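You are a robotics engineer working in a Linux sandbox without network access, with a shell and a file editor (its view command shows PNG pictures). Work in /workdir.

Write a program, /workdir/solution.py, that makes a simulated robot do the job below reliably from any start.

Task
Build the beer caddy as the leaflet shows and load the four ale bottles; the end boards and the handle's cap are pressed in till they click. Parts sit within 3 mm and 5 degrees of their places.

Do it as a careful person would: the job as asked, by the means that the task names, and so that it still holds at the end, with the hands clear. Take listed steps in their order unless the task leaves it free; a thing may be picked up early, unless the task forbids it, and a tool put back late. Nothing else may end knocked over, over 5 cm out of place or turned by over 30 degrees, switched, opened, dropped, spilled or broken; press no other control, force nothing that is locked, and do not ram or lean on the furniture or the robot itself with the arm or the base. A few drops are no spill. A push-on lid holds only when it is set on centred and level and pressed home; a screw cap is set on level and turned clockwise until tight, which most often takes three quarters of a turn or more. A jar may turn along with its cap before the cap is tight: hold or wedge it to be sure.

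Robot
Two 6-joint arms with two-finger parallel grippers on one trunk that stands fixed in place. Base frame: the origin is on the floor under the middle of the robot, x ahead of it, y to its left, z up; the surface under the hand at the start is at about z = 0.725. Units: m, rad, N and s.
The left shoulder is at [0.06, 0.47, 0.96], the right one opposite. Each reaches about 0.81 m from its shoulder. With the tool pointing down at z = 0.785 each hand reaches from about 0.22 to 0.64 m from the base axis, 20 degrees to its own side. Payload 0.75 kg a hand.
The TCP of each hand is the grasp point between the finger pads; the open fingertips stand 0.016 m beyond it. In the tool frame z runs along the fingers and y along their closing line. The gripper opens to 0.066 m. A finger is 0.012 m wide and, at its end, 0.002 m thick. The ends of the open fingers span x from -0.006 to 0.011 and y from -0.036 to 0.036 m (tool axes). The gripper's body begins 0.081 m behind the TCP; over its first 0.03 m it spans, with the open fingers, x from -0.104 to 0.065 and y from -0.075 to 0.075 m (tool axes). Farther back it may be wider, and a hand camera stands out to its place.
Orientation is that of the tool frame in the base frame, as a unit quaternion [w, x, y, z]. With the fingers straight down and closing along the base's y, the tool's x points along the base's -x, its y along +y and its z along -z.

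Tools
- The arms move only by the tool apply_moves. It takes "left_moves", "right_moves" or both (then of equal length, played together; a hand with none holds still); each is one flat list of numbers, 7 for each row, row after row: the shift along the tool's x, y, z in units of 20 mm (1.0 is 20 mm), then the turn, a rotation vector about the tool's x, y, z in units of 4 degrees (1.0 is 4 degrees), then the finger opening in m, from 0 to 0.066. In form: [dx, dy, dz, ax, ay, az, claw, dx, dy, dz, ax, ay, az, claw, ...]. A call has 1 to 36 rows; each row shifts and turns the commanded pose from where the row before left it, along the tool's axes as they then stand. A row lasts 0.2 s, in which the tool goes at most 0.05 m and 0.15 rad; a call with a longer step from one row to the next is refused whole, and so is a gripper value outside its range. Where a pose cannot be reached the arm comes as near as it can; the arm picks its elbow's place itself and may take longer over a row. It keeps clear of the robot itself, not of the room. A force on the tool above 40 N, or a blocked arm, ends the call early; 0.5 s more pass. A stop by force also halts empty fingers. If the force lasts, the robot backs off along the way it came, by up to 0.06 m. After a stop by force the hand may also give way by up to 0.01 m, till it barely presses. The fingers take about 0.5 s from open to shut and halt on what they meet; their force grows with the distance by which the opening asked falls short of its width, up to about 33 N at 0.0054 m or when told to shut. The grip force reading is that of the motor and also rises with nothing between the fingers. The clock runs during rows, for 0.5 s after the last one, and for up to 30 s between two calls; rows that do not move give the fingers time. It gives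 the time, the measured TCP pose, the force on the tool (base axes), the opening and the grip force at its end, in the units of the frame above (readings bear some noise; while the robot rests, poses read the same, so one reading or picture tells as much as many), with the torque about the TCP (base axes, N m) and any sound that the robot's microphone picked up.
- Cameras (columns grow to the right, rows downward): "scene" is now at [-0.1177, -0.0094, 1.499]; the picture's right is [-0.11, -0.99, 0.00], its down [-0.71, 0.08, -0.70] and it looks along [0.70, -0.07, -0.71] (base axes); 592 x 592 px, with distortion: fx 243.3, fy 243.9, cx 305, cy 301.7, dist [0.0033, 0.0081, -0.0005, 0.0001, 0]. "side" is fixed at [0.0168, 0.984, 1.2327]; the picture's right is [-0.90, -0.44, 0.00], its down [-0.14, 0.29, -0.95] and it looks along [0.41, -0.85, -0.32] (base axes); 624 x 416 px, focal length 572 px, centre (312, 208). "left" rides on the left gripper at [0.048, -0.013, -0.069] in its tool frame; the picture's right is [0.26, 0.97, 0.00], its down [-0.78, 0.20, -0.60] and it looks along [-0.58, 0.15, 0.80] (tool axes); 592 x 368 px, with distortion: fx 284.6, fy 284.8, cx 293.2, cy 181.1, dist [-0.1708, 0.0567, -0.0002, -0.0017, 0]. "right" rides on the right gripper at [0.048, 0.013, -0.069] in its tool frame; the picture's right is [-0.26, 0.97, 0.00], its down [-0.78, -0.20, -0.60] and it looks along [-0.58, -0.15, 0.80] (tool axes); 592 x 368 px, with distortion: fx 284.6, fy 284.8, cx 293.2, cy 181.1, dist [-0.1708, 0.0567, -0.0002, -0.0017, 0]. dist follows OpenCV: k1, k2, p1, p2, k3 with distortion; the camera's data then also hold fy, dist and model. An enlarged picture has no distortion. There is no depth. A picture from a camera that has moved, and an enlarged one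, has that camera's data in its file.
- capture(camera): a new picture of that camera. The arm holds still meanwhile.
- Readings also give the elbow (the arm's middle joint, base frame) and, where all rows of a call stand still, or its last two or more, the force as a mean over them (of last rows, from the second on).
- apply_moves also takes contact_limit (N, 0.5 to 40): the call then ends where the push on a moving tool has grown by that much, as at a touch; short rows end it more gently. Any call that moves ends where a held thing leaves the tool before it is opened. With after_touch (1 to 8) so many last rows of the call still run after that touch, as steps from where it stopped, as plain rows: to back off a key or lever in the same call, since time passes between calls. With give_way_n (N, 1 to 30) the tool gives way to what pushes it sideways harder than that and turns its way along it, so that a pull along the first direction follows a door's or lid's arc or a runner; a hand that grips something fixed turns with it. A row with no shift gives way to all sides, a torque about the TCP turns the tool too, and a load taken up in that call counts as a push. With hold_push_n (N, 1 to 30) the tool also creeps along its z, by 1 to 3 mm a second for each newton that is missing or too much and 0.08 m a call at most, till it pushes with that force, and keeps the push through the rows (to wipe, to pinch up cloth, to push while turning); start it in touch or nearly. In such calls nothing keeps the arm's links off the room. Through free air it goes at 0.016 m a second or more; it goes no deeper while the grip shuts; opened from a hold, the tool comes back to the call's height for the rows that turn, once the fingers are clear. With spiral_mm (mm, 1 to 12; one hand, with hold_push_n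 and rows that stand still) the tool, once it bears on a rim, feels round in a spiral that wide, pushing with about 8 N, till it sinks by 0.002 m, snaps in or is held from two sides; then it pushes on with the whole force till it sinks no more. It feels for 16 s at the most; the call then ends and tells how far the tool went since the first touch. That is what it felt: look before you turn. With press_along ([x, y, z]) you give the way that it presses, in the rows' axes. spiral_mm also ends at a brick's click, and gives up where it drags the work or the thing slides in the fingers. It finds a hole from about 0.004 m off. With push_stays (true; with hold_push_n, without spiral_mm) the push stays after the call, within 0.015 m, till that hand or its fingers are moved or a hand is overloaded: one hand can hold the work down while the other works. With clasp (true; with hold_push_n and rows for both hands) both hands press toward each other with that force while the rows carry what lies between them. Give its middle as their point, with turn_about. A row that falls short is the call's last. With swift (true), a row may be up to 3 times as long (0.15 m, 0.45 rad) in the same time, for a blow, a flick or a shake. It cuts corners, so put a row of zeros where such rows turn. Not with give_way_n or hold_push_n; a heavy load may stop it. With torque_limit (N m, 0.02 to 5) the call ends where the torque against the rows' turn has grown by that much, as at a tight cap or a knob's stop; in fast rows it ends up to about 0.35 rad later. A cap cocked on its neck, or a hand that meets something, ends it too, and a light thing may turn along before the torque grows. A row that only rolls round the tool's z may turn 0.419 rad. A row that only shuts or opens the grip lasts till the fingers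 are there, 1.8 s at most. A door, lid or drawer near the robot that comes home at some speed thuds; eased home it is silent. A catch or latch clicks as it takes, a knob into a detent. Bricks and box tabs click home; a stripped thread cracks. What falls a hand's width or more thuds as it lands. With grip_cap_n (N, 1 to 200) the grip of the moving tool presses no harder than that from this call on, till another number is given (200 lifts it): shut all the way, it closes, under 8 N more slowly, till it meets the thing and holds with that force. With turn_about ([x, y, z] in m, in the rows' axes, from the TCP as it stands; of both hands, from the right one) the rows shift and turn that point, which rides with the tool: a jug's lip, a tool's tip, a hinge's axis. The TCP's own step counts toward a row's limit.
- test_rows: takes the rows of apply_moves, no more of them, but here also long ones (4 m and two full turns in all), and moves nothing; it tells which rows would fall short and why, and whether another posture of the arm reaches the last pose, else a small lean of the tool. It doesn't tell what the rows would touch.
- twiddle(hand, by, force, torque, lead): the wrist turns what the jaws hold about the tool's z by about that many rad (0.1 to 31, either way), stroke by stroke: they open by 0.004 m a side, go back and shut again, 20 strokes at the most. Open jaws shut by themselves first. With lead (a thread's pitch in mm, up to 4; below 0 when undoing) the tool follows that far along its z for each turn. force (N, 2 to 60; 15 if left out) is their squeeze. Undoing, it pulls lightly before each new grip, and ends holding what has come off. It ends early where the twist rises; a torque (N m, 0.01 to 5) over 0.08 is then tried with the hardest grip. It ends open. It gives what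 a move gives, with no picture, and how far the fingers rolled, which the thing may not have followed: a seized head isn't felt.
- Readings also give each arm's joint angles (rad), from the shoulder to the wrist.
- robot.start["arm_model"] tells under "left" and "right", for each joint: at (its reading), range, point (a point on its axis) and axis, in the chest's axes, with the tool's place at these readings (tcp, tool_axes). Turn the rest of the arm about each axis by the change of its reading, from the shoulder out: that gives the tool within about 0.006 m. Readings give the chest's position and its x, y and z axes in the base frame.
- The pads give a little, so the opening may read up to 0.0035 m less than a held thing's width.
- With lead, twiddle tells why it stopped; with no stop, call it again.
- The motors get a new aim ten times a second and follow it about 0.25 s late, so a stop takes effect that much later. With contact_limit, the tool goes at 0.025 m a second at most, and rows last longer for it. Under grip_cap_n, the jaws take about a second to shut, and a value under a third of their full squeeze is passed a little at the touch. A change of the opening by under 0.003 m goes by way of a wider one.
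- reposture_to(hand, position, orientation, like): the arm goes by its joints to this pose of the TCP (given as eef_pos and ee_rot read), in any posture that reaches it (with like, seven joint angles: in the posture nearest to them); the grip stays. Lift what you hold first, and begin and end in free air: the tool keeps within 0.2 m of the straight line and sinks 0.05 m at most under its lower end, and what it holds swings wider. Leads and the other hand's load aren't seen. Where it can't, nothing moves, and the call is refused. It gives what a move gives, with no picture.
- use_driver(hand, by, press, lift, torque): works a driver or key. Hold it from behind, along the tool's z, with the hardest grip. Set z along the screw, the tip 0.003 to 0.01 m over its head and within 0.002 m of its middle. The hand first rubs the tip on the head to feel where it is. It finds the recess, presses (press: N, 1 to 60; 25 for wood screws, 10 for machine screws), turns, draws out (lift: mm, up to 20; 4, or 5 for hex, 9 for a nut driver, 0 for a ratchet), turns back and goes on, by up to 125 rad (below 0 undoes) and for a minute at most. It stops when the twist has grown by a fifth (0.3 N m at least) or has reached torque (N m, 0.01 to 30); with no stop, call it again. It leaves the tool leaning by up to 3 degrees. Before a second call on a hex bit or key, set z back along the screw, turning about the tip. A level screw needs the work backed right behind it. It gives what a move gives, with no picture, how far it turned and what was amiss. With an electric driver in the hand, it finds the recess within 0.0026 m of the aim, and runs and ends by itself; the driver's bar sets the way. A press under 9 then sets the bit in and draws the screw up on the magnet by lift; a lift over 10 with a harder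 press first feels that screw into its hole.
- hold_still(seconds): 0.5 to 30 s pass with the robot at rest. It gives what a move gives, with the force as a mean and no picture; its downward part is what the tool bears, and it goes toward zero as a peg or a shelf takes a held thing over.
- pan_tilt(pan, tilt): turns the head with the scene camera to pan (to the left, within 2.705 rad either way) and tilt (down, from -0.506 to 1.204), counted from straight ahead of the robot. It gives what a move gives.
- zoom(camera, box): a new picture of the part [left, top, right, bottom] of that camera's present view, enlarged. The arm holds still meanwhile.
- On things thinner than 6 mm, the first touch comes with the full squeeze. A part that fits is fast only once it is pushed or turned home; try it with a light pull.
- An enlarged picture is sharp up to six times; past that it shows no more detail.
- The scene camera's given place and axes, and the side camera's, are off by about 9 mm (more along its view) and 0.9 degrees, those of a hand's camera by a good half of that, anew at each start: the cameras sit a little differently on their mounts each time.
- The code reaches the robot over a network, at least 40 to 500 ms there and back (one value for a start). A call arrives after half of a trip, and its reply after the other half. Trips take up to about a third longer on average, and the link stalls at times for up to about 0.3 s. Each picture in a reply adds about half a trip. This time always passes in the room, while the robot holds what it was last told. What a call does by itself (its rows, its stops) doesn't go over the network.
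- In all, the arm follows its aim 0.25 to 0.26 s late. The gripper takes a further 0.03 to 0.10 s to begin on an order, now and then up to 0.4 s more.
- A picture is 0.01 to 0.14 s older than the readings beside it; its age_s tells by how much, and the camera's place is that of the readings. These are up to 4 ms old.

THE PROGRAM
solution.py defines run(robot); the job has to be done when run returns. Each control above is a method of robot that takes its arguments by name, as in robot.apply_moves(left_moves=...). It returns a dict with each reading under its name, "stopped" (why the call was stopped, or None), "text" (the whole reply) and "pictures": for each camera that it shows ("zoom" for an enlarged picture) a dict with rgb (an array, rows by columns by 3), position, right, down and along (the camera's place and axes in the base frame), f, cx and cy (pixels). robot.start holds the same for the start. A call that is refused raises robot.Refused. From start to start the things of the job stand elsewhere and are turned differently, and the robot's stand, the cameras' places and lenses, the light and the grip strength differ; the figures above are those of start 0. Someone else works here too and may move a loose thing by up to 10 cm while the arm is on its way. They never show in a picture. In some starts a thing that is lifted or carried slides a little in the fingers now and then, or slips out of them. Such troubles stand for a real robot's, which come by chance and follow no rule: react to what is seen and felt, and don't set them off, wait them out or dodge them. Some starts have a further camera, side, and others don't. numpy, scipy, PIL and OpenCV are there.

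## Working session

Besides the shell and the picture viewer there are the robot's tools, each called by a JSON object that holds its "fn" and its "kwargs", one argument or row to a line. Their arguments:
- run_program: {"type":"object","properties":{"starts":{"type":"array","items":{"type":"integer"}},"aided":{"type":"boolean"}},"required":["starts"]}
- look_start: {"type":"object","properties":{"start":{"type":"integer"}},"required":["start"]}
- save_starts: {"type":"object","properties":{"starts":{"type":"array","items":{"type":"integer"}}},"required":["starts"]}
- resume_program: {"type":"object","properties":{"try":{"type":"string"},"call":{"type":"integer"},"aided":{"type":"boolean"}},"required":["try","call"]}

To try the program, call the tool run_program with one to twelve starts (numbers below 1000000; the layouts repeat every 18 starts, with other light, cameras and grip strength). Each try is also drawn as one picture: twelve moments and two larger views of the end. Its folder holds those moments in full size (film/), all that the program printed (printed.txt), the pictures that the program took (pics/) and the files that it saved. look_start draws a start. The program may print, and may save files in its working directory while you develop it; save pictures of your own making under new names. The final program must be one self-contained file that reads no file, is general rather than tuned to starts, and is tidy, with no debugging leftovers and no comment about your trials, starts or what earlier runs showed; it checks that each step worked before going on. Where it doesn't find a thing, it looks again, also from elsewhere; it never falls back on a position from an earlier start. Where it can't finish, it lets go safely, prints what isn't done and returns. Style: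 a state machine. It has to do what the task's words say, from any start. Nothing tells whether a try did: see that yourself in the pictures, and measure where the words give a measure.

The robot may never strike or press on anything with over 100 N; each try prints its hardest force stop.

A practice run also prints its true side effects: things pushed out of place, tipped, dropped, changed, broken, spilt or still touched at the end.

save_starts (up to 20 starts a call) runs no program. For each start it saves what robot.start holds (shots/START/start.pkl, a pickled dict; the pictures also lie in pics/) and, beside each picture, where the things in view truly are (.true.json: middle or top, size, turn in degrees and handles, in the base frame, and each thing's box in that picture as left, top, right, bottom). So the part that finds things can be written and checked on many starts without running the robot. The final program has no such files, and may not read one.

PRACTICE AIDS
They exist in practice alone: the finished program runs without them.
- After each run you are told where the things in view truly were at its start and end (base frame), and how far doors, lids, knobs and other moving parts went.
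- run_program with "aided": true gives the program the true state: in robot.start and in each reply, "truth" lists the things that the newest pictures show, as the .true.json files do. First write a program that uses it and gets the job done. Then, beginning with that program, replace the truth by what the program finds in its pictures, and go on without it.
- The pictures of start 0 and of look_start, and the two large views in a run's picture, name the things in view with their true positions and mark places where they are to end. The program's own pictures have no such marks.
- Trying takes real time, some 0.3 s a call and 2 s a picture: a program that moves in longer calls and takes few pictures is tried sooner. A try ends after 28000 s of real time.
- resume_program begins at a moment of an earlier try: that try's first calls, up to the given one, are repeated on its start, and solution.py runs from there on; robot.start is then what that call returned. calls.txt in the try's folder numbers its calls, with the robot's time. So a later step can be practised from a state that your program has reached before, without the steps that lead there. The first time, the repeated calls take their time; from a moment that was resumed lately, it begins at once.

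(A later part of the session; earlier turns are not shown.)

View /tmp/m.png

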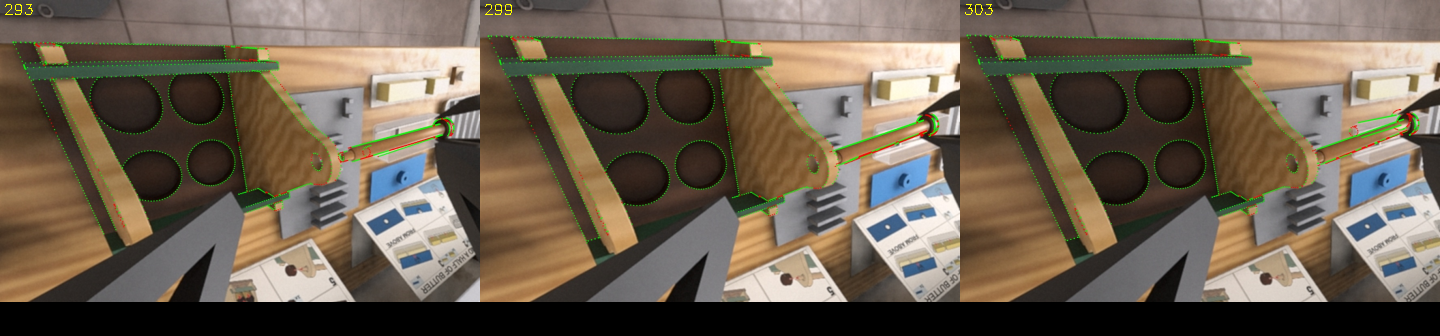

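```bash
cd /workdir && cat src/e_belief.py; ls runs/049_start147/pics | wc -l; ls runs/049_start147/pics | tail -4; ls runs/049_start147/ov | wc -l
```

```text
# ---------------------------------------------------------------- what is believed to be where

class Belief:
    """The joint covariance of the errors of all frames."""

    def __init__(self):
        self.frames, self.cov = [], np.zeros((0, 0))
        self.random = np.random.default_rng(0)

    def correct(self, error):
        for member in self.frames:
            member.correct(error[member.states])

    def save(self):
        return self.cov.copy(), [member.save() for member in self.frames]

    def restore(self, saved):
        self.cov = saved[0].copy()
        for member, own in zip(self.frames, saved[1]):
            member.restore(own)

    def fit(self, picture, parts, hulls, least):
        """Fits the parts' edges to the picture; keeps the result if that share of them is met."""
        before, fit = self.save(), Fit(self, picture, parts, hulls)
        share = fit.run()
        if share is not None and share >= least:
            self.cov = self.cov - fit.gain
        else:
            self.restore(before)
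        return share


class Frame:
    """A pose on a parent frame (None: the room), with six error states in the belief."""

    measurable = np.ones(6)

    def __init__(self, belief, parent, T, spread):
        self.belief, self.states = belief, slice(len(belief.cov), len(belief.cov) + 6)
        belief.frames.append(self)
        belief.cov = np.pad(belief.cov, (0, 6))
        self.gain = np.eye(6)
        self.reset(parent, T, spread)

    def reset(self, parent, T, spread):
        self.parent, self.T = parent, T
        self.fade(0, spread)

    def fade(self, kept, spread):
        cov = self.belief.cov
        cov[self.states] *= kept
        cov[:, self.states] *= kept
        self.loosen(spread * np.sqrt(1 - kept ** 2))

    def loosen(self, spread, about=np.eye(4)):
        """Allows for a motion of the given spread, in the axes of a frame placed on this one."""
        motion = self.measurable[:, None] * adjoint(about) * spread
        self.belief.cov[self.states, self.states] += motion @ motion.T

    def world(self):
        return self.T if self.parent is None else self.parent.world() @ self.T

    def seen_from(self, other):
        return self.world() if other is None else inv(other.world()) @ self.world()

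    def jacobian(self, other=None):
        """How this frame moves, in its own axes and against the other one, with the error states."""
        if self.parent is None:
            J = np.zeros((6, len(self.belief.cov)))
        else:
            J = adjoint(inv(self.T)) @ self.parent.jacobian()
        J[:, self.states] += self.gain
        return J if other is None else J - adjoint(other.seen_from(self)) @ other.jacobian()

    def doubt(self, other=None, about=np.eye(4)):
        J = adjoint(inv(about)) @ self.jacobian(other)
        return np.sqrt(np.abs(np.diag(J @ self.belief.cov @ J.T)))

    def attach(self, parent):
        change = np.eye(len(self.belief.cov))
        change[self.states] = self.jacobian(parent)
        self.belief.cov = change @ self.belief.cov @ change.T
        self.parent, self.T = parent, self.seen_from(parent)

    def pin(self, other, T, spread, about=np.eye(4)):
        """Takes it as measured, within spread, that this frame stands at T on the other one."""
        lever, cov = adjoint(inv(about)), self.belief.cov
        J = lever @ self.jacobian(other)
        gain = np.linalg.solve(J @ cov @ J.T + np.diag(spread ** 2), J @ cov).T
        self.belief.correct(gain @ twist_of(inv(self.seen_from(other) @ about) @ T @ about))
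        cov = cov - gain @ J @ cov
        self.belief.cov = (cov + cov.T) / 2

    def correct(self, error):
        self.T = self.T @ nudge(error)

    def save(self):
        return self.T

    def restore(self, saved):
        self.T = saved


class Joints(Frame):
    """The end of a linkage; its error states are the offsets of the joints' readings."""

    def __init__(self, belief, parent, linkage, spread):
        super().__init__(belief, parent, np.eye(4), spread)
        self.linkage, self.read, self.offsets = linkage, np.zeros(6), np.zeros(6)

    def correct(self, error):
        self.restore(self.offsets + error)

    def save(self):
        return self.offsets

    def restore(self, saved):
        self.offsets = saved
        self.T, self.gain = self.linkage.tool(self.read + saved), self.linkage.jacobian(self.read + saved)


class Part(Frame):
    def __init__(self, belief, name, shape, parent=None, T=np.eye(4), spread=np.zeros(6)):
        self.name, self.shape = name, shape
        super().__init__(belief, parent, T, spread)
        if len(SYMMETRIES.get(name, ())) > 2:
            self.measurable = np.array([1, 1, 1, 1, 1, 0])

    def relabel(self, T):
        """Of the frames that describe the part equally well, takes the one nearest to T."""
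        now = self.world()
        spin = min(SYMMETRIES[self.name], key=lambda spin: angle_between(now @ spin, T))
        change = np.eye(len(self.belief.cov))
        change[self.states, self.states] = adjoint(inv(spin))
        self.T, self.belief.cov = self.T @ spin, change @ self.belief.cov @ change.T

    def tilt(self):
        return np.arccos(np.clip(self.world()[2, 2], -1, 1))

    def loosen(self, spread, about=np.eye(4)):
        """The light cap hardly tilts in the fingers or on the handle."""
        super().loosen(spread * np.repeat([1, 0.1 if self.name == "cap" and self.parent else 1], 3), about)

    def pin_upright(self, spread, about):
        """Takes it that the part hangs about plumb from a frame placed on it."""
        now = self.world()
        plumb = turn(np.cross(now[:3, 2], Z), (now @ about)[:3, 3]) @ now
        self.pin(None, plumb, np.array([1, 1, 1, spread, spread, 1]), about)

    def hulls(self):
        return placed(self.shape.hulls, self.world())

    def corners(self):
        return apply(self.world(), self.shape.corners)

    def middle(self):
        return apply(self.world(), self.shape.middle())


class Camera(Frame):
    def __init__(self, belief, name, picture, parent, T, spread):
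        super().__init__(belief, parent, T, spread)
        self.name, self.lens, self.bulge = name, Lens(picture, 2), picture.get("dist", [0, 0])[:2]

    def box(self, points, border):
        """The part of the view that shows the points with a border round them."""
        lens, seen = self.lens, apply(inv(self.world()), points)
        depth = np.maximum(seen[:, 2:], 0.05)
        flat = np.clip(seen[:, :2] / depth, -1.2, 1.2)
        square = (flat ** 2).sum(1, keepdims=True)
        pixels = lens.f * flat * (1 + square * (self.bulge[0] + square * self.bulge[1])) + lens.centre
        pixels = np.clip(pixels, 0, lens.size)
        scale = lens.f / np.median(depth)
        half = np.maximum(np.ptp(pixels, axis=0) / 2 + border * scale + 10, [0.06 * scale, 0.038 * scale])
        middle = (pixels.min(0) + pixels.max(0)) / 2
        return [int(edge / 2) for edge in np.clip([middle - half, middle + half], 0, lens.size).ravel()]


class Fit:
    """One update of the belief: a random search within its doubt, then robust least squares."""

    FEWEST = 14

    def __init__(self, belief, picture, parts, hulls):
        self.belief, self.picture, self.parts, self.hulls = belief, picture, parts, hulls
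        J = self.jacobian()
        values, vectors = np.linalg.eigh(J @ belief.cov @ J.T)
        self.basis = belief.cov @ J.T @ vectors[:, values > 1e-12] / np.sqrt(values[values > 1e-12])
        self.moved = np.zeros(self.basis.shape[1])
        self.outline = self.gain = None

    def jacobian(self):
        return np.vstack([part.jacobian(self.picture.camera) for part in self.parts])

    def poses(self):
        return [part.seen_from(self.picture.camera) for part in self.parts]

    def trace(self):
        self.outline = Outline(self.picture, [part.shape for part in self.parts], self.poses(), self.hulls())
        return len(self.outline) >= self.FEWEST

    def step(self, by):
        self.moved += by
        self.belief.correct(self.basis @ by)
        self.outline.move(self.poses())

    def search(self, widest):
        """Anneals a swarm of guesses, up to widest pixels off, on the distances to the picture's edges."""
        random, outline = self.belief.random, self.outline
        some = random.permutation(len(outline))[:220]
        flow = outline.flow[some].reshape(2 * len(some), -1) @ self.jacobian() @ self.basis
        _, sizes, ways = np.linalg.svd(flow / np.sqrt(len(some)), full_matrices=False)
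        sizes, ways = sizes[sizes > 0.7][:9], ways[sizes > 0.7][:9]
        reach = np.minimum(sizes, widest)
        if norm(reach) < 2:
            return
        flow, pixels = np.float32(ways @ flow.T), np.float32(outline.pixels[some])
        count = int(np.clip(60 * np.prod(np.maximum(reach / 3, 1)), 600, 40000))
        swarm = random.normal(size=(count, len(ways))) * 1.3 * reach / sizes
        for level in 12 * 0.72 ** np.arange(7):
            if level > 2 * norm(reach):
                continue
            for used, kept in ((45, 1500), (220, int(10 * level))):
                if len(swarm) > kept:
                    shifts = (np.float32(swarm) @ flow[:, :2 * used]).reshape(len(swarm), -1, 2)
                    distance = self.picture.edge_distance(pixels[:used] + shifts, outline.normals[some[:used]])
                    surprise = ((swarm + ways @ self.moved) ** 2).sum(1)
                    swarm = swarm[np.argsort(np.minimum(distance / level, 1).mean(1) + 0.003 * surprise)[:kept]]
            best, young = swarm[0], np.repeat(swarm, 1200 // len(swarm), 0)
            swarm = np.vstack([swarm, young + random.normal(size=young.shape) / np.hypot(1.5, 2.5 * sizes / level)])
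        self.step(best @ ways)

    def run(self):
        """The share of the visible edges that the picture bears out; None if too few are in view."""
        for widest in (np.inf, 4):
            if self.trace():
                self.search(widest)
        if not self.trace():
            return None
        outline, prior = self.outline, np.eye(len(self.moved))
        for spread in (2.5, 1.8, 1.3, 1.0, 1.0):
            offsets, strength = self.picture.match(outline.pixels, outline.normals, spread)
            motion, step = self.jacobian() @ self.basis, 0 * self.moved
            for _ in range(3):
                misses = offsets - outline.slope @ motion @ step
                weights = strength * outline.apart / (1 + (misses / (0.8 * spread)) ** 2) ** 2
                normal, pull = outline.information(weights, offsets)
                after = np.linalg.inv(prior + motion.T @ normal @ motion)
                step = after @ (motion.T @ pull - self.moved)
            self.step(step)
        self.gain = self.basis @ (prior - (after + after.T) / 2) @ self.basis.T
        self.met = np.minimum(3 * strength, 1) * (np.abs(misses) < np.hypot(0.9, 0.4 * MM * outline.scale))
        by_chance = 0.3 * norm(self.moved) / np.sqrt(len(outline))
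        return np.average(self.met, weights=outline.length * outline.apart + 1e-6) - by_chance


522
521_zoom.json
521_zoom.png
523_zoom.json
523_zoom.png
257
```

```bash
cd /workdir; wc -l src/*.py; cat src/j_skill.py
```

```text
   146 src/a_math.py
   306 src/b_shapes.py
   111 src/c_picture.py
    66 src/d_linkage.py
   256 src/e_belief.py
   311 src/f_arm.py
   203 src/g_scene.py
   229 src/h_search.py
   240 src/i_plan.py
   509 src/j_skill.py
   311 src/k_job.py
  2688 total
# ---------------------------------------------------------------- moving one part

HANDLE_SEAT = pose(rot(np.pi / 2 * X), (0, 0.0905, 0.195))
CAP_ON_HANDLE = shift(0.181 * Z)


class Transfer:
    """Takes one part to its berth; this plain kind sets it down on the bench.

    A depth is the part's distance from its seat along OUT. PROBES are the points that lead the way in.
    """

    OUT, ENTRY, PROBES = Z, None, [ZERO]
    TOLERANCE, PLAY, CLICKS, FORCES = 3 * MM, 1, False, (5, 8, 11, 15, 20)

    def __init__(self, scene, title, part, host, seat):
        self.scene, self.title, self.part, self.host, self.seat = scene, title, part, host, seat
        self.berth = Berth(host, seat @ SYMMETRIES[part.name], list(np.array(self.entry()) * MM))
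        self.cost, self.holds, self.cameras = np.inf, [], []
        self.lead, self.out = np.mean(self.PROBES, 0), np.array(self.OUT)
        self.origin, self.clicks, self.begun = part.world(), scene.clicks, False

    def entry(self):
        return self.ENTRY or [LIFTS[self.part.name] / MM * Z, ZERO]

    def way_back(self):
        back = Transfer(self.scene, None, self.part, None, self.origin)
        back.origin = self.origin
        return back

    @property
    def arm(self):
        return self.scene.holder(self.part)

    def lies_flat(self):
        return not self.arm and self.part.name in GRIPS_WHEN_FLAT and abs(self.part.tilt() - np.pi / 2) < 30 * DEG

    def plan(self, ignore=()):
        agreed = [hold.at for hold in self.holds[1:]]
        grips = self.arm.grips if self.arm else (GRIPS_WHEN_FLAT if self.lies_flat() else GRIPS)[self.part.name]
        plan = Planner(self.scene, self.part, self.berth, self.lift(), ignore, agreed).best(grips)
        if plan:
            self.cost, self.holds, self.seat = plan.cost, plan.holds, plan.seat
        return bool(plan)

    def close_on(self, hold):
        """Goes to the part, makes sure that it is still there and shuts the fingers on it."""
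        scene, part, arm = self.scene, self.part, hold.arm
        part.relabel(hold.at)
        expected, ready = part.middle(), hold.grip @ shift(-hold.kind.back * Z)
        arm.grips, arm.claw = hold.kind, hold.kind.opening
        arm.travel(part.world() @ ready)
        for _ in range(3):
            arm.settle(part.world() @ ready)
            scene.unsettle(part, 1, 0.5)
            if not any(scene.look(camera, part).all() for camera in (arm.camera, *scene.fixed)):
                raise Setback(f"the {part.name} is no longer seen where it was")
            if norm(part.middle() - expected) > 0.015:
                raise Setback(f"the {part.name} has moved")
            if arm.miss(part.world() @ ready) < 3 * MM:
                break
        arm.glide(part.world() @ hold.grip)
        if arm.miss(part.world() @ hold.grip) > 2.5 * MM:
            arm.glide(part.world() @ hold.grip)
        arm.grip(0)
        if not arm.has_hold():
            raise Setback(f"the fingers shut to {arm.width / MM:.0f} mm, not on the {part.name}")

    def seize(self, arm):
        self.part.attach(arm.tool)
        self.part.loosen(spread_of((1.5, 2, 1.5), 2.5), inv(self.part.T))
        arm.held, self.begun = self.part, True

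    def grasp(self):
        arm = self.holds[0].arm
        self.scene.other(arm).retire()
        self.close_on(self.holds[0])
        self.origin = self.part.world()
        self.seize(arm)
        arm.glide(shift(self.lift()) @ arm.pose_at(arm.aim), pace=0.006)
        self.check_hold()
        self.scene.look(arm.camera, self.part)

    def hoist(self):
        """Takes a heavy part that lies flat by its top and draws that up, so that the part swings upright."""
        scene, part, grips = self.scene, self.part, GRIPS_WHEN_FLAT[self.part.name]
        top, poses = part.world()[:3, 2] * grips.poses[0, 2, 3], part.world() @ SYMMETRIES[part.name]
        swing = part.tilt() * unit(np.cross(top, Z))
        arc = [rot(share * swing) @ top - top + 0.04 * share ** 6 * Z for share in np.linspace(0, 1, 7)]
        berth = Berth(None, poses[np.argsort(np.abs(poses[:, 2, 0]))[:2]], arc[::-1])
        hold = Planner(scene, part, berth).easiest(scene.arms, grips)
        scene.other(hold.arm).retire()
        self.close_on(hold)
        self.seize(hold.arm)
        start = self.arm.pose_at(self.arm.aim)
        self.play(*(self.arm.stroke(shift(by) @ start, pace=0.008, dwell=0) for by in arc[1:]))
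        self.check_hold()
        part.reset(self.arm.tool, turn(swing @ start[:3, :3], 0.008 * Z) @ part.T, spread_of(2, 1))
        self.reassess()

    def reassess(self):
        """Measures anew how the part sits in the fingers."""
        self.scene.unsettle(self.part, 4, 5)
        self.scene.look(self.arm.camera, self.part)
        self.scene.view(self.scene.other(self.arm), self.part)

    def check_hold(self):
        if not self.arm.has_hold():
            raise Setback(f"the {self.part.name} has left the fingers")

    def hand_over(self):
        scene, giver, hold = self.scene, self.arm, self.holds[1]
        hold.arm.retire()
        giver.travel(giver.bringing(hold.at))
        self.check_hold()
        scene.unsettle(self.part, 2, 2)
        scene.look(giver.camera, self.part)
        if not scene.view(hold.arm, self.part).all():
            raise Setback(f"the {self.part.name} isn't seen in the {giver.side} hand")
        self.close_on(hold)
        self.seize(hold.arm)
        giver.let_go()
        giver.back_off(giver.grips.back)
        giver.retire()
        self.check_hold()
        scene.look(hold.arm.camera, self.part)

    def carry(self):
        scene, arm = self.scene, self.arm
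        scene.other(arm).retire()
        arm.travel(arm.bringing(self.berth.gate(self.seat)))
        self.check_hold()
        self.enlist(arm)
        scene.unsettle(self.part, 2, 2)

    def enlist(self, *arms):
        """Picks the cameras that watch the fitting."""
        parts, focus = [part for part in (self.host, self.part) if part], apply(self.part.world(), self.lead)
        self.cameras = [arm.camera for arm in arms] + self.scene.witnesses(parts, focus)

    def post_lookout(self):
        """Sends the free hand to where its camera sees the part against the caddy."""
        scene, arm, free, tried = self.scene, self.arm, self.scene.other(self.arm), []
        arm.bound_for = [arm.posture(arm.bringing(self.berth.world(self.seat, by))) for by in self.berth.entry]
        parts, focus, free.claw = (self.host, self.part), apply(self.part.world(), self.lead), OPEN
        try:
            for _ in range(2):
                free.travel(scene.vantage(free, parts, focus, distances=(0.2, 0.45), heights=(10, 70), unlike=tried))
                self.enlist(free, arm)
                if self.watch():
                    return
                tried.append(free.q)
        finally:
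            arm.bound_for = []
        raise Setback(f"the {self.part.name} isn't seen in the {arm.side} hand")

    def watch(self):
        """Measures the held part against the caddy; tells whether it was seen from outside the hand."""
        self.check_hold()
        self.scene.unsettle(self.part, 0.8, 0.8)
        self.scene.unsettle(self.host, 0.5, 0.2)
        seen, witnessed = np.zeros(2, bool), False
        for camera in self.cameras:
            shown = self.scene.look(camera, self.host, self.part, steady=seen.all() and witnessed)
            seen |= shown
            witnessed |= shown[1] and camera is not self.arm.camera
        if not seen.all() and self.scene.other(self.arm).camera in self.cameras:
            raise Setback(f"the {self.part.name if seen[0] else 'caddy'} isn't seen where it was")
        return witnessed

    def offsets(self):
        """Where the probes are from their seats, in the host's axes."""
        return apply(self.part.seen_from(self.host), self.PROBES) - apply(self.seat, self.PROBES)

    def depth(self):
        return (self.offsets() @ self.out).max()

    def goal(self, depth, aside=ZERO, lean=ZERO):
        """The tool's pose that holds the part at this depth, set aside and leaning about its lead."""
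        leaning = turn(lean, apply(self.seat, self.lead)) @ self.seat
        return self.arm.bringing(self.berth.world(leaning, depth * self.out + aside))

    def hover(self, depth, within, aside=ZERO, lean=ZERO):
        """Lines the part up in free air."""
        for _ in range(4):
            self.arm.settle(self.goal(depth, aside, lean))
            self.watch()
            if np.abs((self.offsets() - depth * self.out - aside) / within).max() < MM:
                break

    def bear(self, depth, force, aside=ZERO, lean=ZERO, drag=ZERO, dwell=2):
        """Rows that take the part to a depth and press it on with force, and sideways with drag."""
        axes, lead = self.berth.axes()[:3, :3], apply(self.part.T, self.lead)
        return self.arm.stroke(self.goal(depth, aside, lean), (ZERO, -force * axes @ self.out), (lead, axes @ drag),
                               pace=0.003 if force else 0.005, dwell=dwell)

    def play(self, *strokes):
        self.scene.play({self.arm: sum(strokes, [])})

    def approach(self, *depths, aside=ZERO, lean=ZERO):
        """Takes the part through these depths, where nothing is in its way."""
        self.play(*(self.bear(depth, 0, aside, lean) for depth in depths))
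        self.arm.allow_for_lag()
        self.watch()

    def hook(self, gate, forces, start, end, lean):
        """Sets the part on the rim at depth gate, draws it from start to end so that it drops in, and rights it."""
        (touch, press), way = forces, unit(end - start)
        self.play(self.bear(gate, touch, start, lean), self.bear(gate - MM, touch, end, lean, 0.35 * touch * way))
        self.play(self.bear(gate - MM, (touch + press) / 2, drag=0.25 * touch * way), self.bear(gate - 3 * MM, press))

    def wiggle(self, depth, force, ways, reach):
        """Rows that rub the part to and fro on what stops it."""
        return sum([self.bear(depth, force, sign * reach * way, drag=0.3 * force * sign * way, dwell=0)
                    for way in ways for sign in (1, -1)], []) + self.bear(depth, force)

    def is_past(self, gate):
        self.watch()
        return self.depth() < gate - 2 * MM

    def rub_in(self, gate, force, ways, attempts):
        """Rubs the part about till it is past a narrow place at depth gate; tells whether it is."""
        for attempt in range(attempts):
            if self.is_past(gate):
                return True
            spin = rot(0.6 * attempt * self.out * (len(ways) > 2))
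            self.play(self.wiggle(min(self.depth(), gate + 2 * MM) - 2 * MM, force, np.array(ways) @ spin,
                                  (1 + 0.5 * attempt) * MM))
        return self.is_past(gate)

    def pass_gate(self, gate, force, ways):
        self.play(self.bear(gate - 5 * MM, 0), self.bear(gate - 3 * MM, force / 2))
        if not self.rub_in(gate, force, ways, 6):
            raise Setback(f"the {self.part.name} doesn't go in")

    def has_clicked(self):
        return self.CLICKS and self.scene.clicks > self.clicks

    def press(self, clicks):
        """Presses harder and harder till there have been more than so many clicks."""
        for force in self.FORCES:
            if self.scene.clicks == clicks:
                self.play(self.bear(0, force, dwell=3))
        self.play(self.bear(0, WEIGHTS[self.part.name]))

    def press_home(self):
        self.press(self.clicks)
        if not self.has_clicked():
            raise Setback(f"the {self.part.name} didn't click")

    def take_where_seated(self):
        berth = Berth(self.host, self.berth.seats, [ZERO])
        hold = Planner(self.scene, self.part, berth).easiest([self.holds[-1].arm], GRIPS[self.part.name])
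        self.seat, hold.at = hold.at, berth.world(hold.at)
        self.scene.other(hold.arm).retire()
        self.close_on(hold)
        self.seize(hold.arm)

    def fit(self):
        for camera in self.cameras:
            self.scene.look(camera, self.part)
        self.arm.settle(self.goal(LIFTS[self.part.name] - 0.016))
        self.play(self.bear(0, WEIGHTS[self.part.name] + 0.5))

    def release(self):
        arm = self.arm
        self.part.attach(self.host)
        self.part.loosen(spread_of(1.5, 1.5))
        arm.let_go()
        if self.host is None:
            self.part.pin(None, self.seat, spread_of((50, 50, 0.2), (0.05, 0.05, 30)))
        arm.back_off(arm.grips.back)
        return arm

    def way_out(self):
        """The shift that takes the part back along its way in; None if it isn't on that way."""
        offset = apply(inv(self.berth.axes()), self.part.middle()) - apply(self.seat, self.part.shape.middle())
        depth, last = offset @ self.out, np.max(np.array(self.berth.entry) @ self.out)
        if depth < last - 0.005 and norm(offset - depth * self.out) < 0.025:
            return self.berth.axes()[:3, :3] @ self.out * (last - depth)
        return None

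    def lift(self):
        """The shift that frees the part; one that leans is drawn out along itself."""
        up = self.part.world()[:3, 2] if 8 * DEG < self.part.tilt() < 50 * DEG else Z
        return LIFTS[self.part.name] * up / up[2] if self.way_out() is None else self.way_out()

    def withdraw(self):
        if self.way_out() is not None:
            with contextlib.suppress(Setback):
                self.arm.glide(shift(self.way_out()) @ self.arm.tool.world())

    def stand_clear(self):
        """After a setback, opens and draws back each hand that has shut on nothing."""
        for arm in self.scene.arms:
            if arm.held and not arm.has_hold():
                self.part.attach(None)
                self.part.loosen(spread_of(10, 5), shift(self.part.shape.middle()))
                arm.held = None
            if not arm.held and arm.claw <= POKES.opening:
                if not arm.claw:
                    arm.let_go()
                arm.claw = max(arm.claw, 0.02)
                arm.back_off(0.04)

    def is_seated(self):
        """A part that is all the way in is held in line by its seat, so only its depth is judged finely."""
        self.part.relabel(self.berth.world(self.seat))
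        tilt = twist_of(inv(self.seat) @ self.part.seen_from(self.host))[3:] * self.part.measurable[3:]
        return (self.depth() < self.TOLERANCE and np.abs(self.offsets()).max() < 12 * MM and norm(tilt) < 8 * DEG
                and self.has_clicked() == self.CLICKS)

    def check(self, arm):
        """Tells from a fresh view whether the part sits in its place."""
        parts, tried = [part for part in (self.host, self.part) if part], []
        for _ in range(3):
            if self.scene.view(arm, *parts, unlike=tried).all() and self.is_seated():
                if self.host:
                    self.part.reset(self.host, self.seat, spread_of(self.PLAY, 0.3))
                return True
            tried.append(arm.q)
        return False


class BoardFitting(Transfer):
    """The slot is barely wider than the board: one edge goes in first and is slid up to the wall."""

    ENTRY, PROBES = [40 * Z, ZERO], [0.04 * X, -0.04 * X]
    PLAY, CLICKS, RIM = 0.3, True, 13 * MM

    def fit(self):
        self.post_lookout()
        way = Y if self.arm is self.scene.left else -Y
        lean = 6 * DEG * np.cross(Z, way)
        for start, end in ((-2, 0.7), (-2.5, 1.5), (-3, 0), (-2, 2)):
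            self.hover(self.RIM + 6 * MM, (1.2, 1.2, 3), start * MM * way, lean)
            self.hook(self.RIM, (2, 4), start * MM * way, end * MM * way, lean)
            if self.rub_in(self.RIM - 0.5 * MM, 3, [X, Y], 2):
                return self.press_home()
            self.arm.glide(self.goal(self.RIM + 10 * MM))
        raise Setback("the board doesn't go into its slot")


class SlatFitting(Transfer):
    """The slat has to enter the boards' notches, and then its own notches have to take the boards."""

    ENTRY, PROBES = [65 * Z, ZERO], [0.082 * Y, -0.082 * Y]
    TOLERANCE, PLAY = 2 * MM, 0.6

    def fit(self):
        self.post_lookout()
        self.hover(0.045, (1.2, 1.5, 3))
        self.pass_gate(0.0387, 2.5, [Y, X])
        self.pass_gate(0.0183, 2.5, [X, Y])
        self.pass_gate(0.0035, 3.5, [X, Y])


class Prop:
    """The left hand's shut fingertips behind the handle's head."""

    def __init__(self, scene):
        handle, = scene.named("handle")
        self.scene, self.arm, self.handle, self.base = scene, scene.left, handle, handle.parent
        berth = Berth(self.base, HANDLE_SEAT @ SYMMETRIES["handle"], [0.04 * Y, ZERO])
        hold = Planner(scene, handle, berth).easiest([self.arm], POKES)
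        self.touch = hold.at @ hold.grip
        self.arm.claw = POKES.opening
        self.arm.travel(self.pose(self.proud() + 0.03))
        self.arm.settle(self.pose(self.proud() + 0.012))

    def proud(self):
        return self.handle.T[1, 3] - HANDLE_SEAT[1, 3]

    def pose(self, proud):
        return self.base.world() @ shift(proud * Y) @ self.touch

    def bear(self, force):
        """Rows that hold the head at the board against this force."""
        return self.arm.stroke(self.pose(-MM), (ZERO, -force * self.base.world()[:3, 1]), pace=0.003)

    def push_home(self):
        self.scene.play({self.arm: self.bear(1)})
        self.handle.loosen(spread_of((1, 1, 10), 0.5))
        self.handle.relabel(self.base.world() @ HANDLE_SEAT)
        self.handle.pin(self.base, HANDLE_SEAT, spread_of((1, 1, 2), (0.3, 0.3, 90)))
        self.arm.back_off(POKES.back)


class HandleFitting(Transfer):
    """The rod is threaded through both holes; the last stretch is pushed with the fingertips."""

    OUT, ENTRY, PROBES = Y, [218 * Y, 100 * Y, 8.5 * Y], [0.18 * Z]
    NEAR_HOLE, FAR_HOLE = 178.1 * MM, 14.1 * MM

    def goal(self, depth, aside=ZERO, lean=ZERO):
        """The rod is set aside by swinging it, since at the far hole it already lies in the near one."""
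        return super().goal(depth, aside, lean + np.cross(aside, Y) / 0.158)

    def fit(self):
        self.post_lookout()
        self.thread(self.NEAR_HOLE, 7 * DEG)
        for depth in (0.13, 0.08):
            self.play(self.bear(depth, 0))
            if not self.is_past(depth + 0.015):
                raise Setback("the handle binds in the first hole")
        self.thread(self.FAR_HOLE, 0)

    def thread(self, gate, tilt):
        """Puts the thin tip into a hole and then hooks in the rod's shoulder, which meets the board at depth gate."""
        trim = ZERO
        for way in (-Z, -Z, X, -Z, -X, Z) * 2:
            lean, start = tilt * np.cross(Y, way), (-1.2 if tilt else -2) * MM * way
            if tilt and self.depth() > gate + 11 * MM:
                self.play(self.bear(gate + 26 * MM, 0, lean=lean))
                self.hover(gate + 24 * MM, (2, 4, 2), lean=lean)
            elif self.depth() > gate + 11 * MM:
                self.play(self.bear(gate + 20 * MM, 0, trim))
                self.watch()
            else:
                self.play(self.bear(gate + 9 * MM, 0, trim, lean))
            self.play(self.bear(gate + 4 * MM, 0, trim, lean))
            inside = self.is_past(gate + 13 * MM)
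            trim = np.clip(trim - 0.5 * self.offsets()[0] * (X + Z), -4 * MM, 4 * MM)
            if inside:
                self.hook(gate, (0.6, 1), trim + start, trim - start, lean)
                if self.is_past(gate):
                    return
                if self.depth() < gate - 0.8 * MM:
                    self.play(self.bear(gate - 5 * MM, 1))
                    if self.is_past(gate):
                        return
        raise Setback("the handle doesn't go through the hole")

    def release(self):
        arm = super().release()
        self.scene.look(arm.camera, self.host, self.part)
        Prop(self.scene).push_home()
        return arm


class CapFitting(Transfer):
    """The right hand presses the cap on while the left one backs the handle's head."""

    OUT, ENTRY = -Y, [-40 * Y, ZERO]
    TOLERANCE, CLICKS, FORCES, TIP = 6 * MM, True, (5, 8, 10.5, 13), 13 * MM
    prop, push = None, 0

    def bear(self, depth, force, *more, **options):
        self.push = force
        return super().bear(depth, force, *more, **options)

    def play(self, *strokes):
        self.scene.play({self.arm: sum(strokes, []), self.prop.arm: self.prop.bear(self.push)})

    def fit(self):
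        for way in (-Z, X, Z, -X):
            lean = -10 * DEG * np.cross(self.out, way)
            self.post_lookout()
            self.hover(self.TIP + 9 * MM, (1.2, 3, 1.2), -2 * MM * way, lean)
            self.prop = Prop(self.scene)
            self.enlist(self.arm)
            self.hook(self.TIP, (1, 2), -2 * MM * way, MM * way, lean)
            if self.rub_in(self.TIP - MM, 2, round_about(Y), 1):
                return self.press_home()
            self.play(self.bear(self.TIP + 10 * MM, 0))
            self.prop.push_home()
        raise Setback("the cap doesn't go onto the handle")

    def take_where_seated(self):
        super().take_where_seated()
        self.prop = Prop(self.scene)

    def release(self):
        arm = super().release()
        self.part.reset(self.prop.handle, CAP_ON_HANDLE, spread_of(0.5, 1))
        self.prop.push_home()
        return arm


def round_about(axis):
    return np.array([rot(k * np.pi / 3 * axis) @ X for k in range(3)])


class BottleFitting(Transfer):
    """The bottle comes in over the slat and goes down between it and the handle.

    It swings freely between the fingers, so its foot is hooked into the pocket along their closing line.
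    """

    TOLERANCE, RIM = 5 * MM, 14 * MM

    def entry(self):
        return [(40 * np.sign(self.seat[0, 3]), 0, 114), 107 * Z, 50 * Z, ZERO]

    def fit(self):
        outward = np.sign(self.seat[0, 3]) * X
        self.post_lookout()
        self.hover(0.112, (4, 4, 6), 14 * MM * outward)
        self.approach(0.104)
        self.pass_gate(0.093, 1, [X])
        way = unit(self.arm.tool.seen_from(self.host)[:3, 1] * (X + Y))
        way = -way if way @ outward > 0 else way
        lean = 3 * DEG * np.cross(Z, way)
        for start, end in ((-3, 2), (-5, 3), (-3, 4)):
            self.approach(self.RIM + 20 * MM, self.RIM + 7 * MM, aside=start * MM * way, lean=lean)
            self.hook(self.RIM, (1.5, 2.5), start * MM * way, end * MM * way, lean)
            if self.rub_in(self.RIM - 2 * MM, 1.5, round_about(Z), 3):
                return self.play(self.bear(0, WEIGHTS["bottle"]))
        raise Setback("the bottle doesn't go into its pocket")
```

```bash
cd /workdir; cat src/g_scene.py
```

```text
# ---------------------------------------------------------------- the scene

class Scene:
    """The arms, the parts and the room, and the calls to the robot that keep them up to date.

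    Hulls are a little larger than the things; squeeze is how much of that a plan may use up.
    """

    def __init__(self, robot):
        self.robot, self.belief = robot, Belief()
        self.left, self.right = self.arms = Arm(self, "left"), Arm(self, "right")
        self.fixed = [Camera(self.belief, name, picture, None, lens_pose(picture), spread_of((7, 7, 12), 0.8))
                      for name, picture in robot.start["pictures"].items() if name in ("scene", "side")]
        self.parts, self.lost, self.room = [], [], shift((0.185, 0.2, BENCH_Z))
        self.clicks = self.pops = self.squeeze = 0

    def other(self, arm):
        return self.right if arm is self.left else self.left

    def free_arm(self, point):
        """The arm on the point's side, unless it holds something."""
        arm = self.left if point[1] > 0 else self.right
        return self.other(arm) if arm.held else arm

    def holder(self, part):
        return next((arm for arm in self.arms if arm.held is part), None)

    def add(self, name, parent=None, T=np.eye(4), spread=spread_of(1.2, 0.7)):
        self.parts.append(Part(self.belief, name, SHAPES[name], parent, T, spread))
        return self.parts[-1]

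    def named(self, name):
        return [part for part in self.parts if part.name == name]

    def family(self, part):
        """The part with all that is mounted on it."""
        return [part] + [member for child in self.parts if child.parent is part for member in self.family(child)]

    def known(self):
        return [part for part in self.parts if not any(part in self.family(lost) for lost in self.lost)]

    def play(self, rows):
        """Plays each arm's rows together."""
        count = max(map(len, rows.values()))
        rows = {arm: own + own[-1:] * (count - len(own)) for arm, own in rows.items()}
        for first in range(0, count, 36):
            reply = self.robot.apply_moves(
                **{arm.side + "_moves": arm.moves(own[first:first + 36]) for arm, own in rows.items()})
            self.clicks += str(reply.get("heard")).count("snap")
            self.pops += str(reply.get("heard")).count("pop")
            for arm in self.arms:
                arm.note(reply)
            shortfalls = np.array(re.findall(r"short by ([\d.]+) m and ([\d.]+) rad", reply["text"]) + [(0, 0)], float)
            if reply["stopped"] or (shortfalls > (0.008, 0.05)).any():
                for arm in rows:
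                    arm.restart(arm.reading)
                    if "left the tool" not in str(reply["stopped"]):
                        arm.stopped_in.append(arm.q)
                raise Setback(reply["stopped"] or "out of reach")

    def obstacles(self, arm=None, ignore=(), leeway=0):
        """The room and the parts, with leeway round loose bottles; for one arm, the other one too.

        What is lost may stand anywhere.
        """
        hulls = placed(room_shape(3 * self.squeeze / MM).hulls, self.room) + TRUNK.hulls
        for part in self.known():
            if part not in ignore and not (arm and arm.held is part):
                margin = leeway if part.name == "bottle" and part.parent is None else 0
                hulls += [hull - (0, 0, 0, margin) for hull in part.hulls()]
        if any(part not in ignore for part in self.lost):
            hulls += placed(ANYWHERE.hulls, self.room)
        if arm is None:
            return Obstacles(hulls)
        other = self.other(arm)
        return Obstacles(hulls, other.balls(np.array([other.q, *other.bound_for]), hand_balls(other.width)))

    def screens(self, camera):
        """All that may hide something from the camera, apart from the hand that bears it."""
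        things = self.known() + [arm for arm in self.arms if arm.camera is not camera]
        return placed(SHELF.hulls, self.room) + TRUNK.hulls + [hull for thing in things for hull in thing.hulls()]

    def snap(self, camera, points, border):
        """A picture from the camera, enlarged to these points."""
        data = self.robot.zoom(camera=camera.name, box=camera.box(points, border))["pictures"]["zoom"]
        for arm in self.arms:
            if arm.camera is camera:
                arm.read(lens_pose(data) @ inv(arm.mount))
        return Picture(data, camera)

    def blinds(self, camera):
        """The hulls that hide things from the camera, in its frame."""
        fingers = [hull for arm in self.arms if arm.camera is camera for hull in arm.fingers.hulls()]
        return placed(self.screens(camera) + fingers, inv(camera.world()))

    def fit(self, picture, parts, least):
        return self.belief.fit(picture, parts, lambda: self.blinds(picture.camera), least)

    def unsettle(self, part, mm, degrees):
        """Allows for a part's having moved: in the fingers, or on what it stands on."""
        if self.holder(part):
            rocking = min(degrees / 2, 3.5)
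            part.loosen(spread_of((mm, min(mm / 3, 2), mm), (rocking, degrees, rocking)), inv(part.T))
            if part.name == "bottle":
                part.pin_upright(2 * DEG, shift(inv(part.T)[2, 3] * Z))
        elif part.parent is None and part.name in RESTS:
            part.loosen(spread_of((mm, mm, 0), (0, 0, degrees)), inv(part.world()) @ shift(part.middle()))
        else:
            part.loosen(spread_of(mm, degrees), shift(part.shape.middle()))

    def motions(self, camera, part):
        """How far a part may have moved since it was last seen, in mm and degrees; the likeliest first."""
        holder, motions = self.holder(part), [(0.15, 0.1), (2, 2), (6, 7)]
        if holder and camera is self.other(holder).camera:
            return motions + [(90 * np.ptp(part.shape.corners, axis=0).max(), 20)]
        return motions[:2] if part.parent in self.named("rack") or part.name == "brink" else motions

    def track(self, picture, part, members, steady):
        """Fits a part with its members, allowing for more and more motion; tells whether that worked."""
        good, start, best, state = GOOD_FIT[part.name], self.belief.save(), 0, None
        for mm, degrees in ((0.15, 0.1), (1, 1)) if steady else self.motions(picture.camera, part):
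            if best < good + (0.19 if degrees < 10 else 0.07):
                self.unsettle(part, mm, degrees)
                share = (self.fit(picture, members, 0) or 0) - min(0.015 * mm, 0.11)
                if share > best:
                    best, state = share, self.belief.save()
                self.belief.restore(start)
        self.belief.restore(state if best >= good else start)
        return best >= good

    def look(self, camera, *parts, steady=False):
        """Takes a picture of the parts and tells for each whether it was there; steady ones have just been seen."""
        families = [[part] + [member for member in self.family(part) if member not in parts] for part in parts]
        points = np.vstack([member.corners() for members in families for member in members])
        doubt = max(norm(part.doubt(camera)[:3]) for part in parts)
        picture = self.snap(camera, points, 0.008 + 2 * doubt)
        return np.array([self.track(picture, members[0], members, steady) for members in families])

    def view(self, arm, *parts, **wishes):
        """Takes the arm's camera to where it sees the parts well and looks at them."""
        arm.travel(self.vantage(arm, parts, **wishes))
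        return self.look(arm.camera, *parts)

    def confirm(self, part):
        """Tells whether a free hand's camera, from a new place, sees the part about where it is thought to be."""
        arm = self.free_arm(part.middle())
        self.other(arm).retire()
        self.unsettle(part, 1, 0.5)
        return any(self.view(arm, part, unlike=[arm.q]).all() for _ in range(2))

    def outlooks(self, arm, focus, distances, heights, unlike):
        """Some free postures, unlike certain others, in which the arm's camera looks at focus."""
        random = self.belief.random
        bearing, roll = random.uniform(-np.pi, np.pi, (2, 4000))
        height = random.uniform(*heights, 4000) * DEG
        axes = Rotation.from_euler("ZYZ", np.c_[bearing, np.pi / 2 + height, roll]).as_matrix()
        poses = poses_of(axes, focus - random.uniform(*distances, (4000, 1)) * axes[:, :, 2])
        postures = arm.posture(poses @ turn(-0.2 * X) @ inv(arm.camera.T))
        postures = postures[(arm.linkage.slack(postures) > 0.12) & (np.abs(postures[:, 3]) < 2)]
        for q in unlike:
            apart = np.linalg.norm((arm.pose_at(postures) - arm.pose_at(q)) @ arm.camera.T[:, 3], axis=1)
            postures = postures[(np.abs(postures - q).max(1) > 0.7) & (apart > 0.09)]
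        postures = postures[np.argsort(np.abs(postures - arm.q).max(1) + random.uniform(0, 2, len(postures)))][:400]
        return postures[arm.clearance(postures, self.obstacles(arm), arm.hand()) > 0.035][:30]

    def vantage(self, arm, parts, focus=None, distances=(0.17, 0.36), heights=(20, 75), unlike=()):
        """The tool pose from which a part, or one against another, is measured best."""
        focus = parts[-1].middle() if focus is None else focus
        postures = self.outlooks(arm, focus, distances, heights, unlike)
        if len(postures) < 4:
            postures = np.vstack([postures, self.outlooks(arm, focus, (distances[0], 0.55), (heights[0], 88), unlike)])
        if not len(postures):
            raise Setback(f"the {arm.side} arm has no place to look from")
        screens, fingers = self.screens(arm.camera), placed(arm.fingers.shape.hulls, inv(arm.camera.T))
        costs = []
        for q in postures:
            back = inv(arm.pose_at(q) @ arm.camera.T)
            error = expected_error(arm.camera, back, parts, focus, placed(screens, back) + fingers)
            costs.append(np.log(error) + 0.15 * np.abs(q - arm.q).max())
        return arm.pose_at(postures[np.argmin(costs)])

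    def witnesses(self, parts, focus):
        """The better one of the fixed cameras, if it can measure one part against another."""
        errors = [expected_error(camera, inv(camera.world()), parts, focus, self.blinds(camera))
                  for camera in self.fixed]
        return [self.fixed[np.argmin(errors)]] if min(errors) < 10 * MM else []


def expected_error(camera, back, parts, focus, blinds):
    """How well a picture would tell where a part is at focus, or one against another."""
    wanted = np.hstack([sign * adjoint(shift(-focus) @ part.world()) * part.measurable
                        for sign, part in zip((1, -1), parts)])
    wanted[3:] *= 0.08
    outline = Outline(camera.lens, [part.shape for part in parts], [back @ part.world() for part in parts], blinds)
    normal = np.diag(np.tile(spread_of(5, 2), len(parts)) ** -2)
    if len(outline):
        normal += outline.information(outline.apart, outline.apart)[0]
    return np.sqrt(np.trace(wanted @ np.linalg.solve(normal, wanted.T)))


GOOD_FIT = dict(brink=0.6, base=0.65, board=0.65, slat=0.62, rack=0.6, handle=0.6, cap=0.55, bottle=0.5)
```

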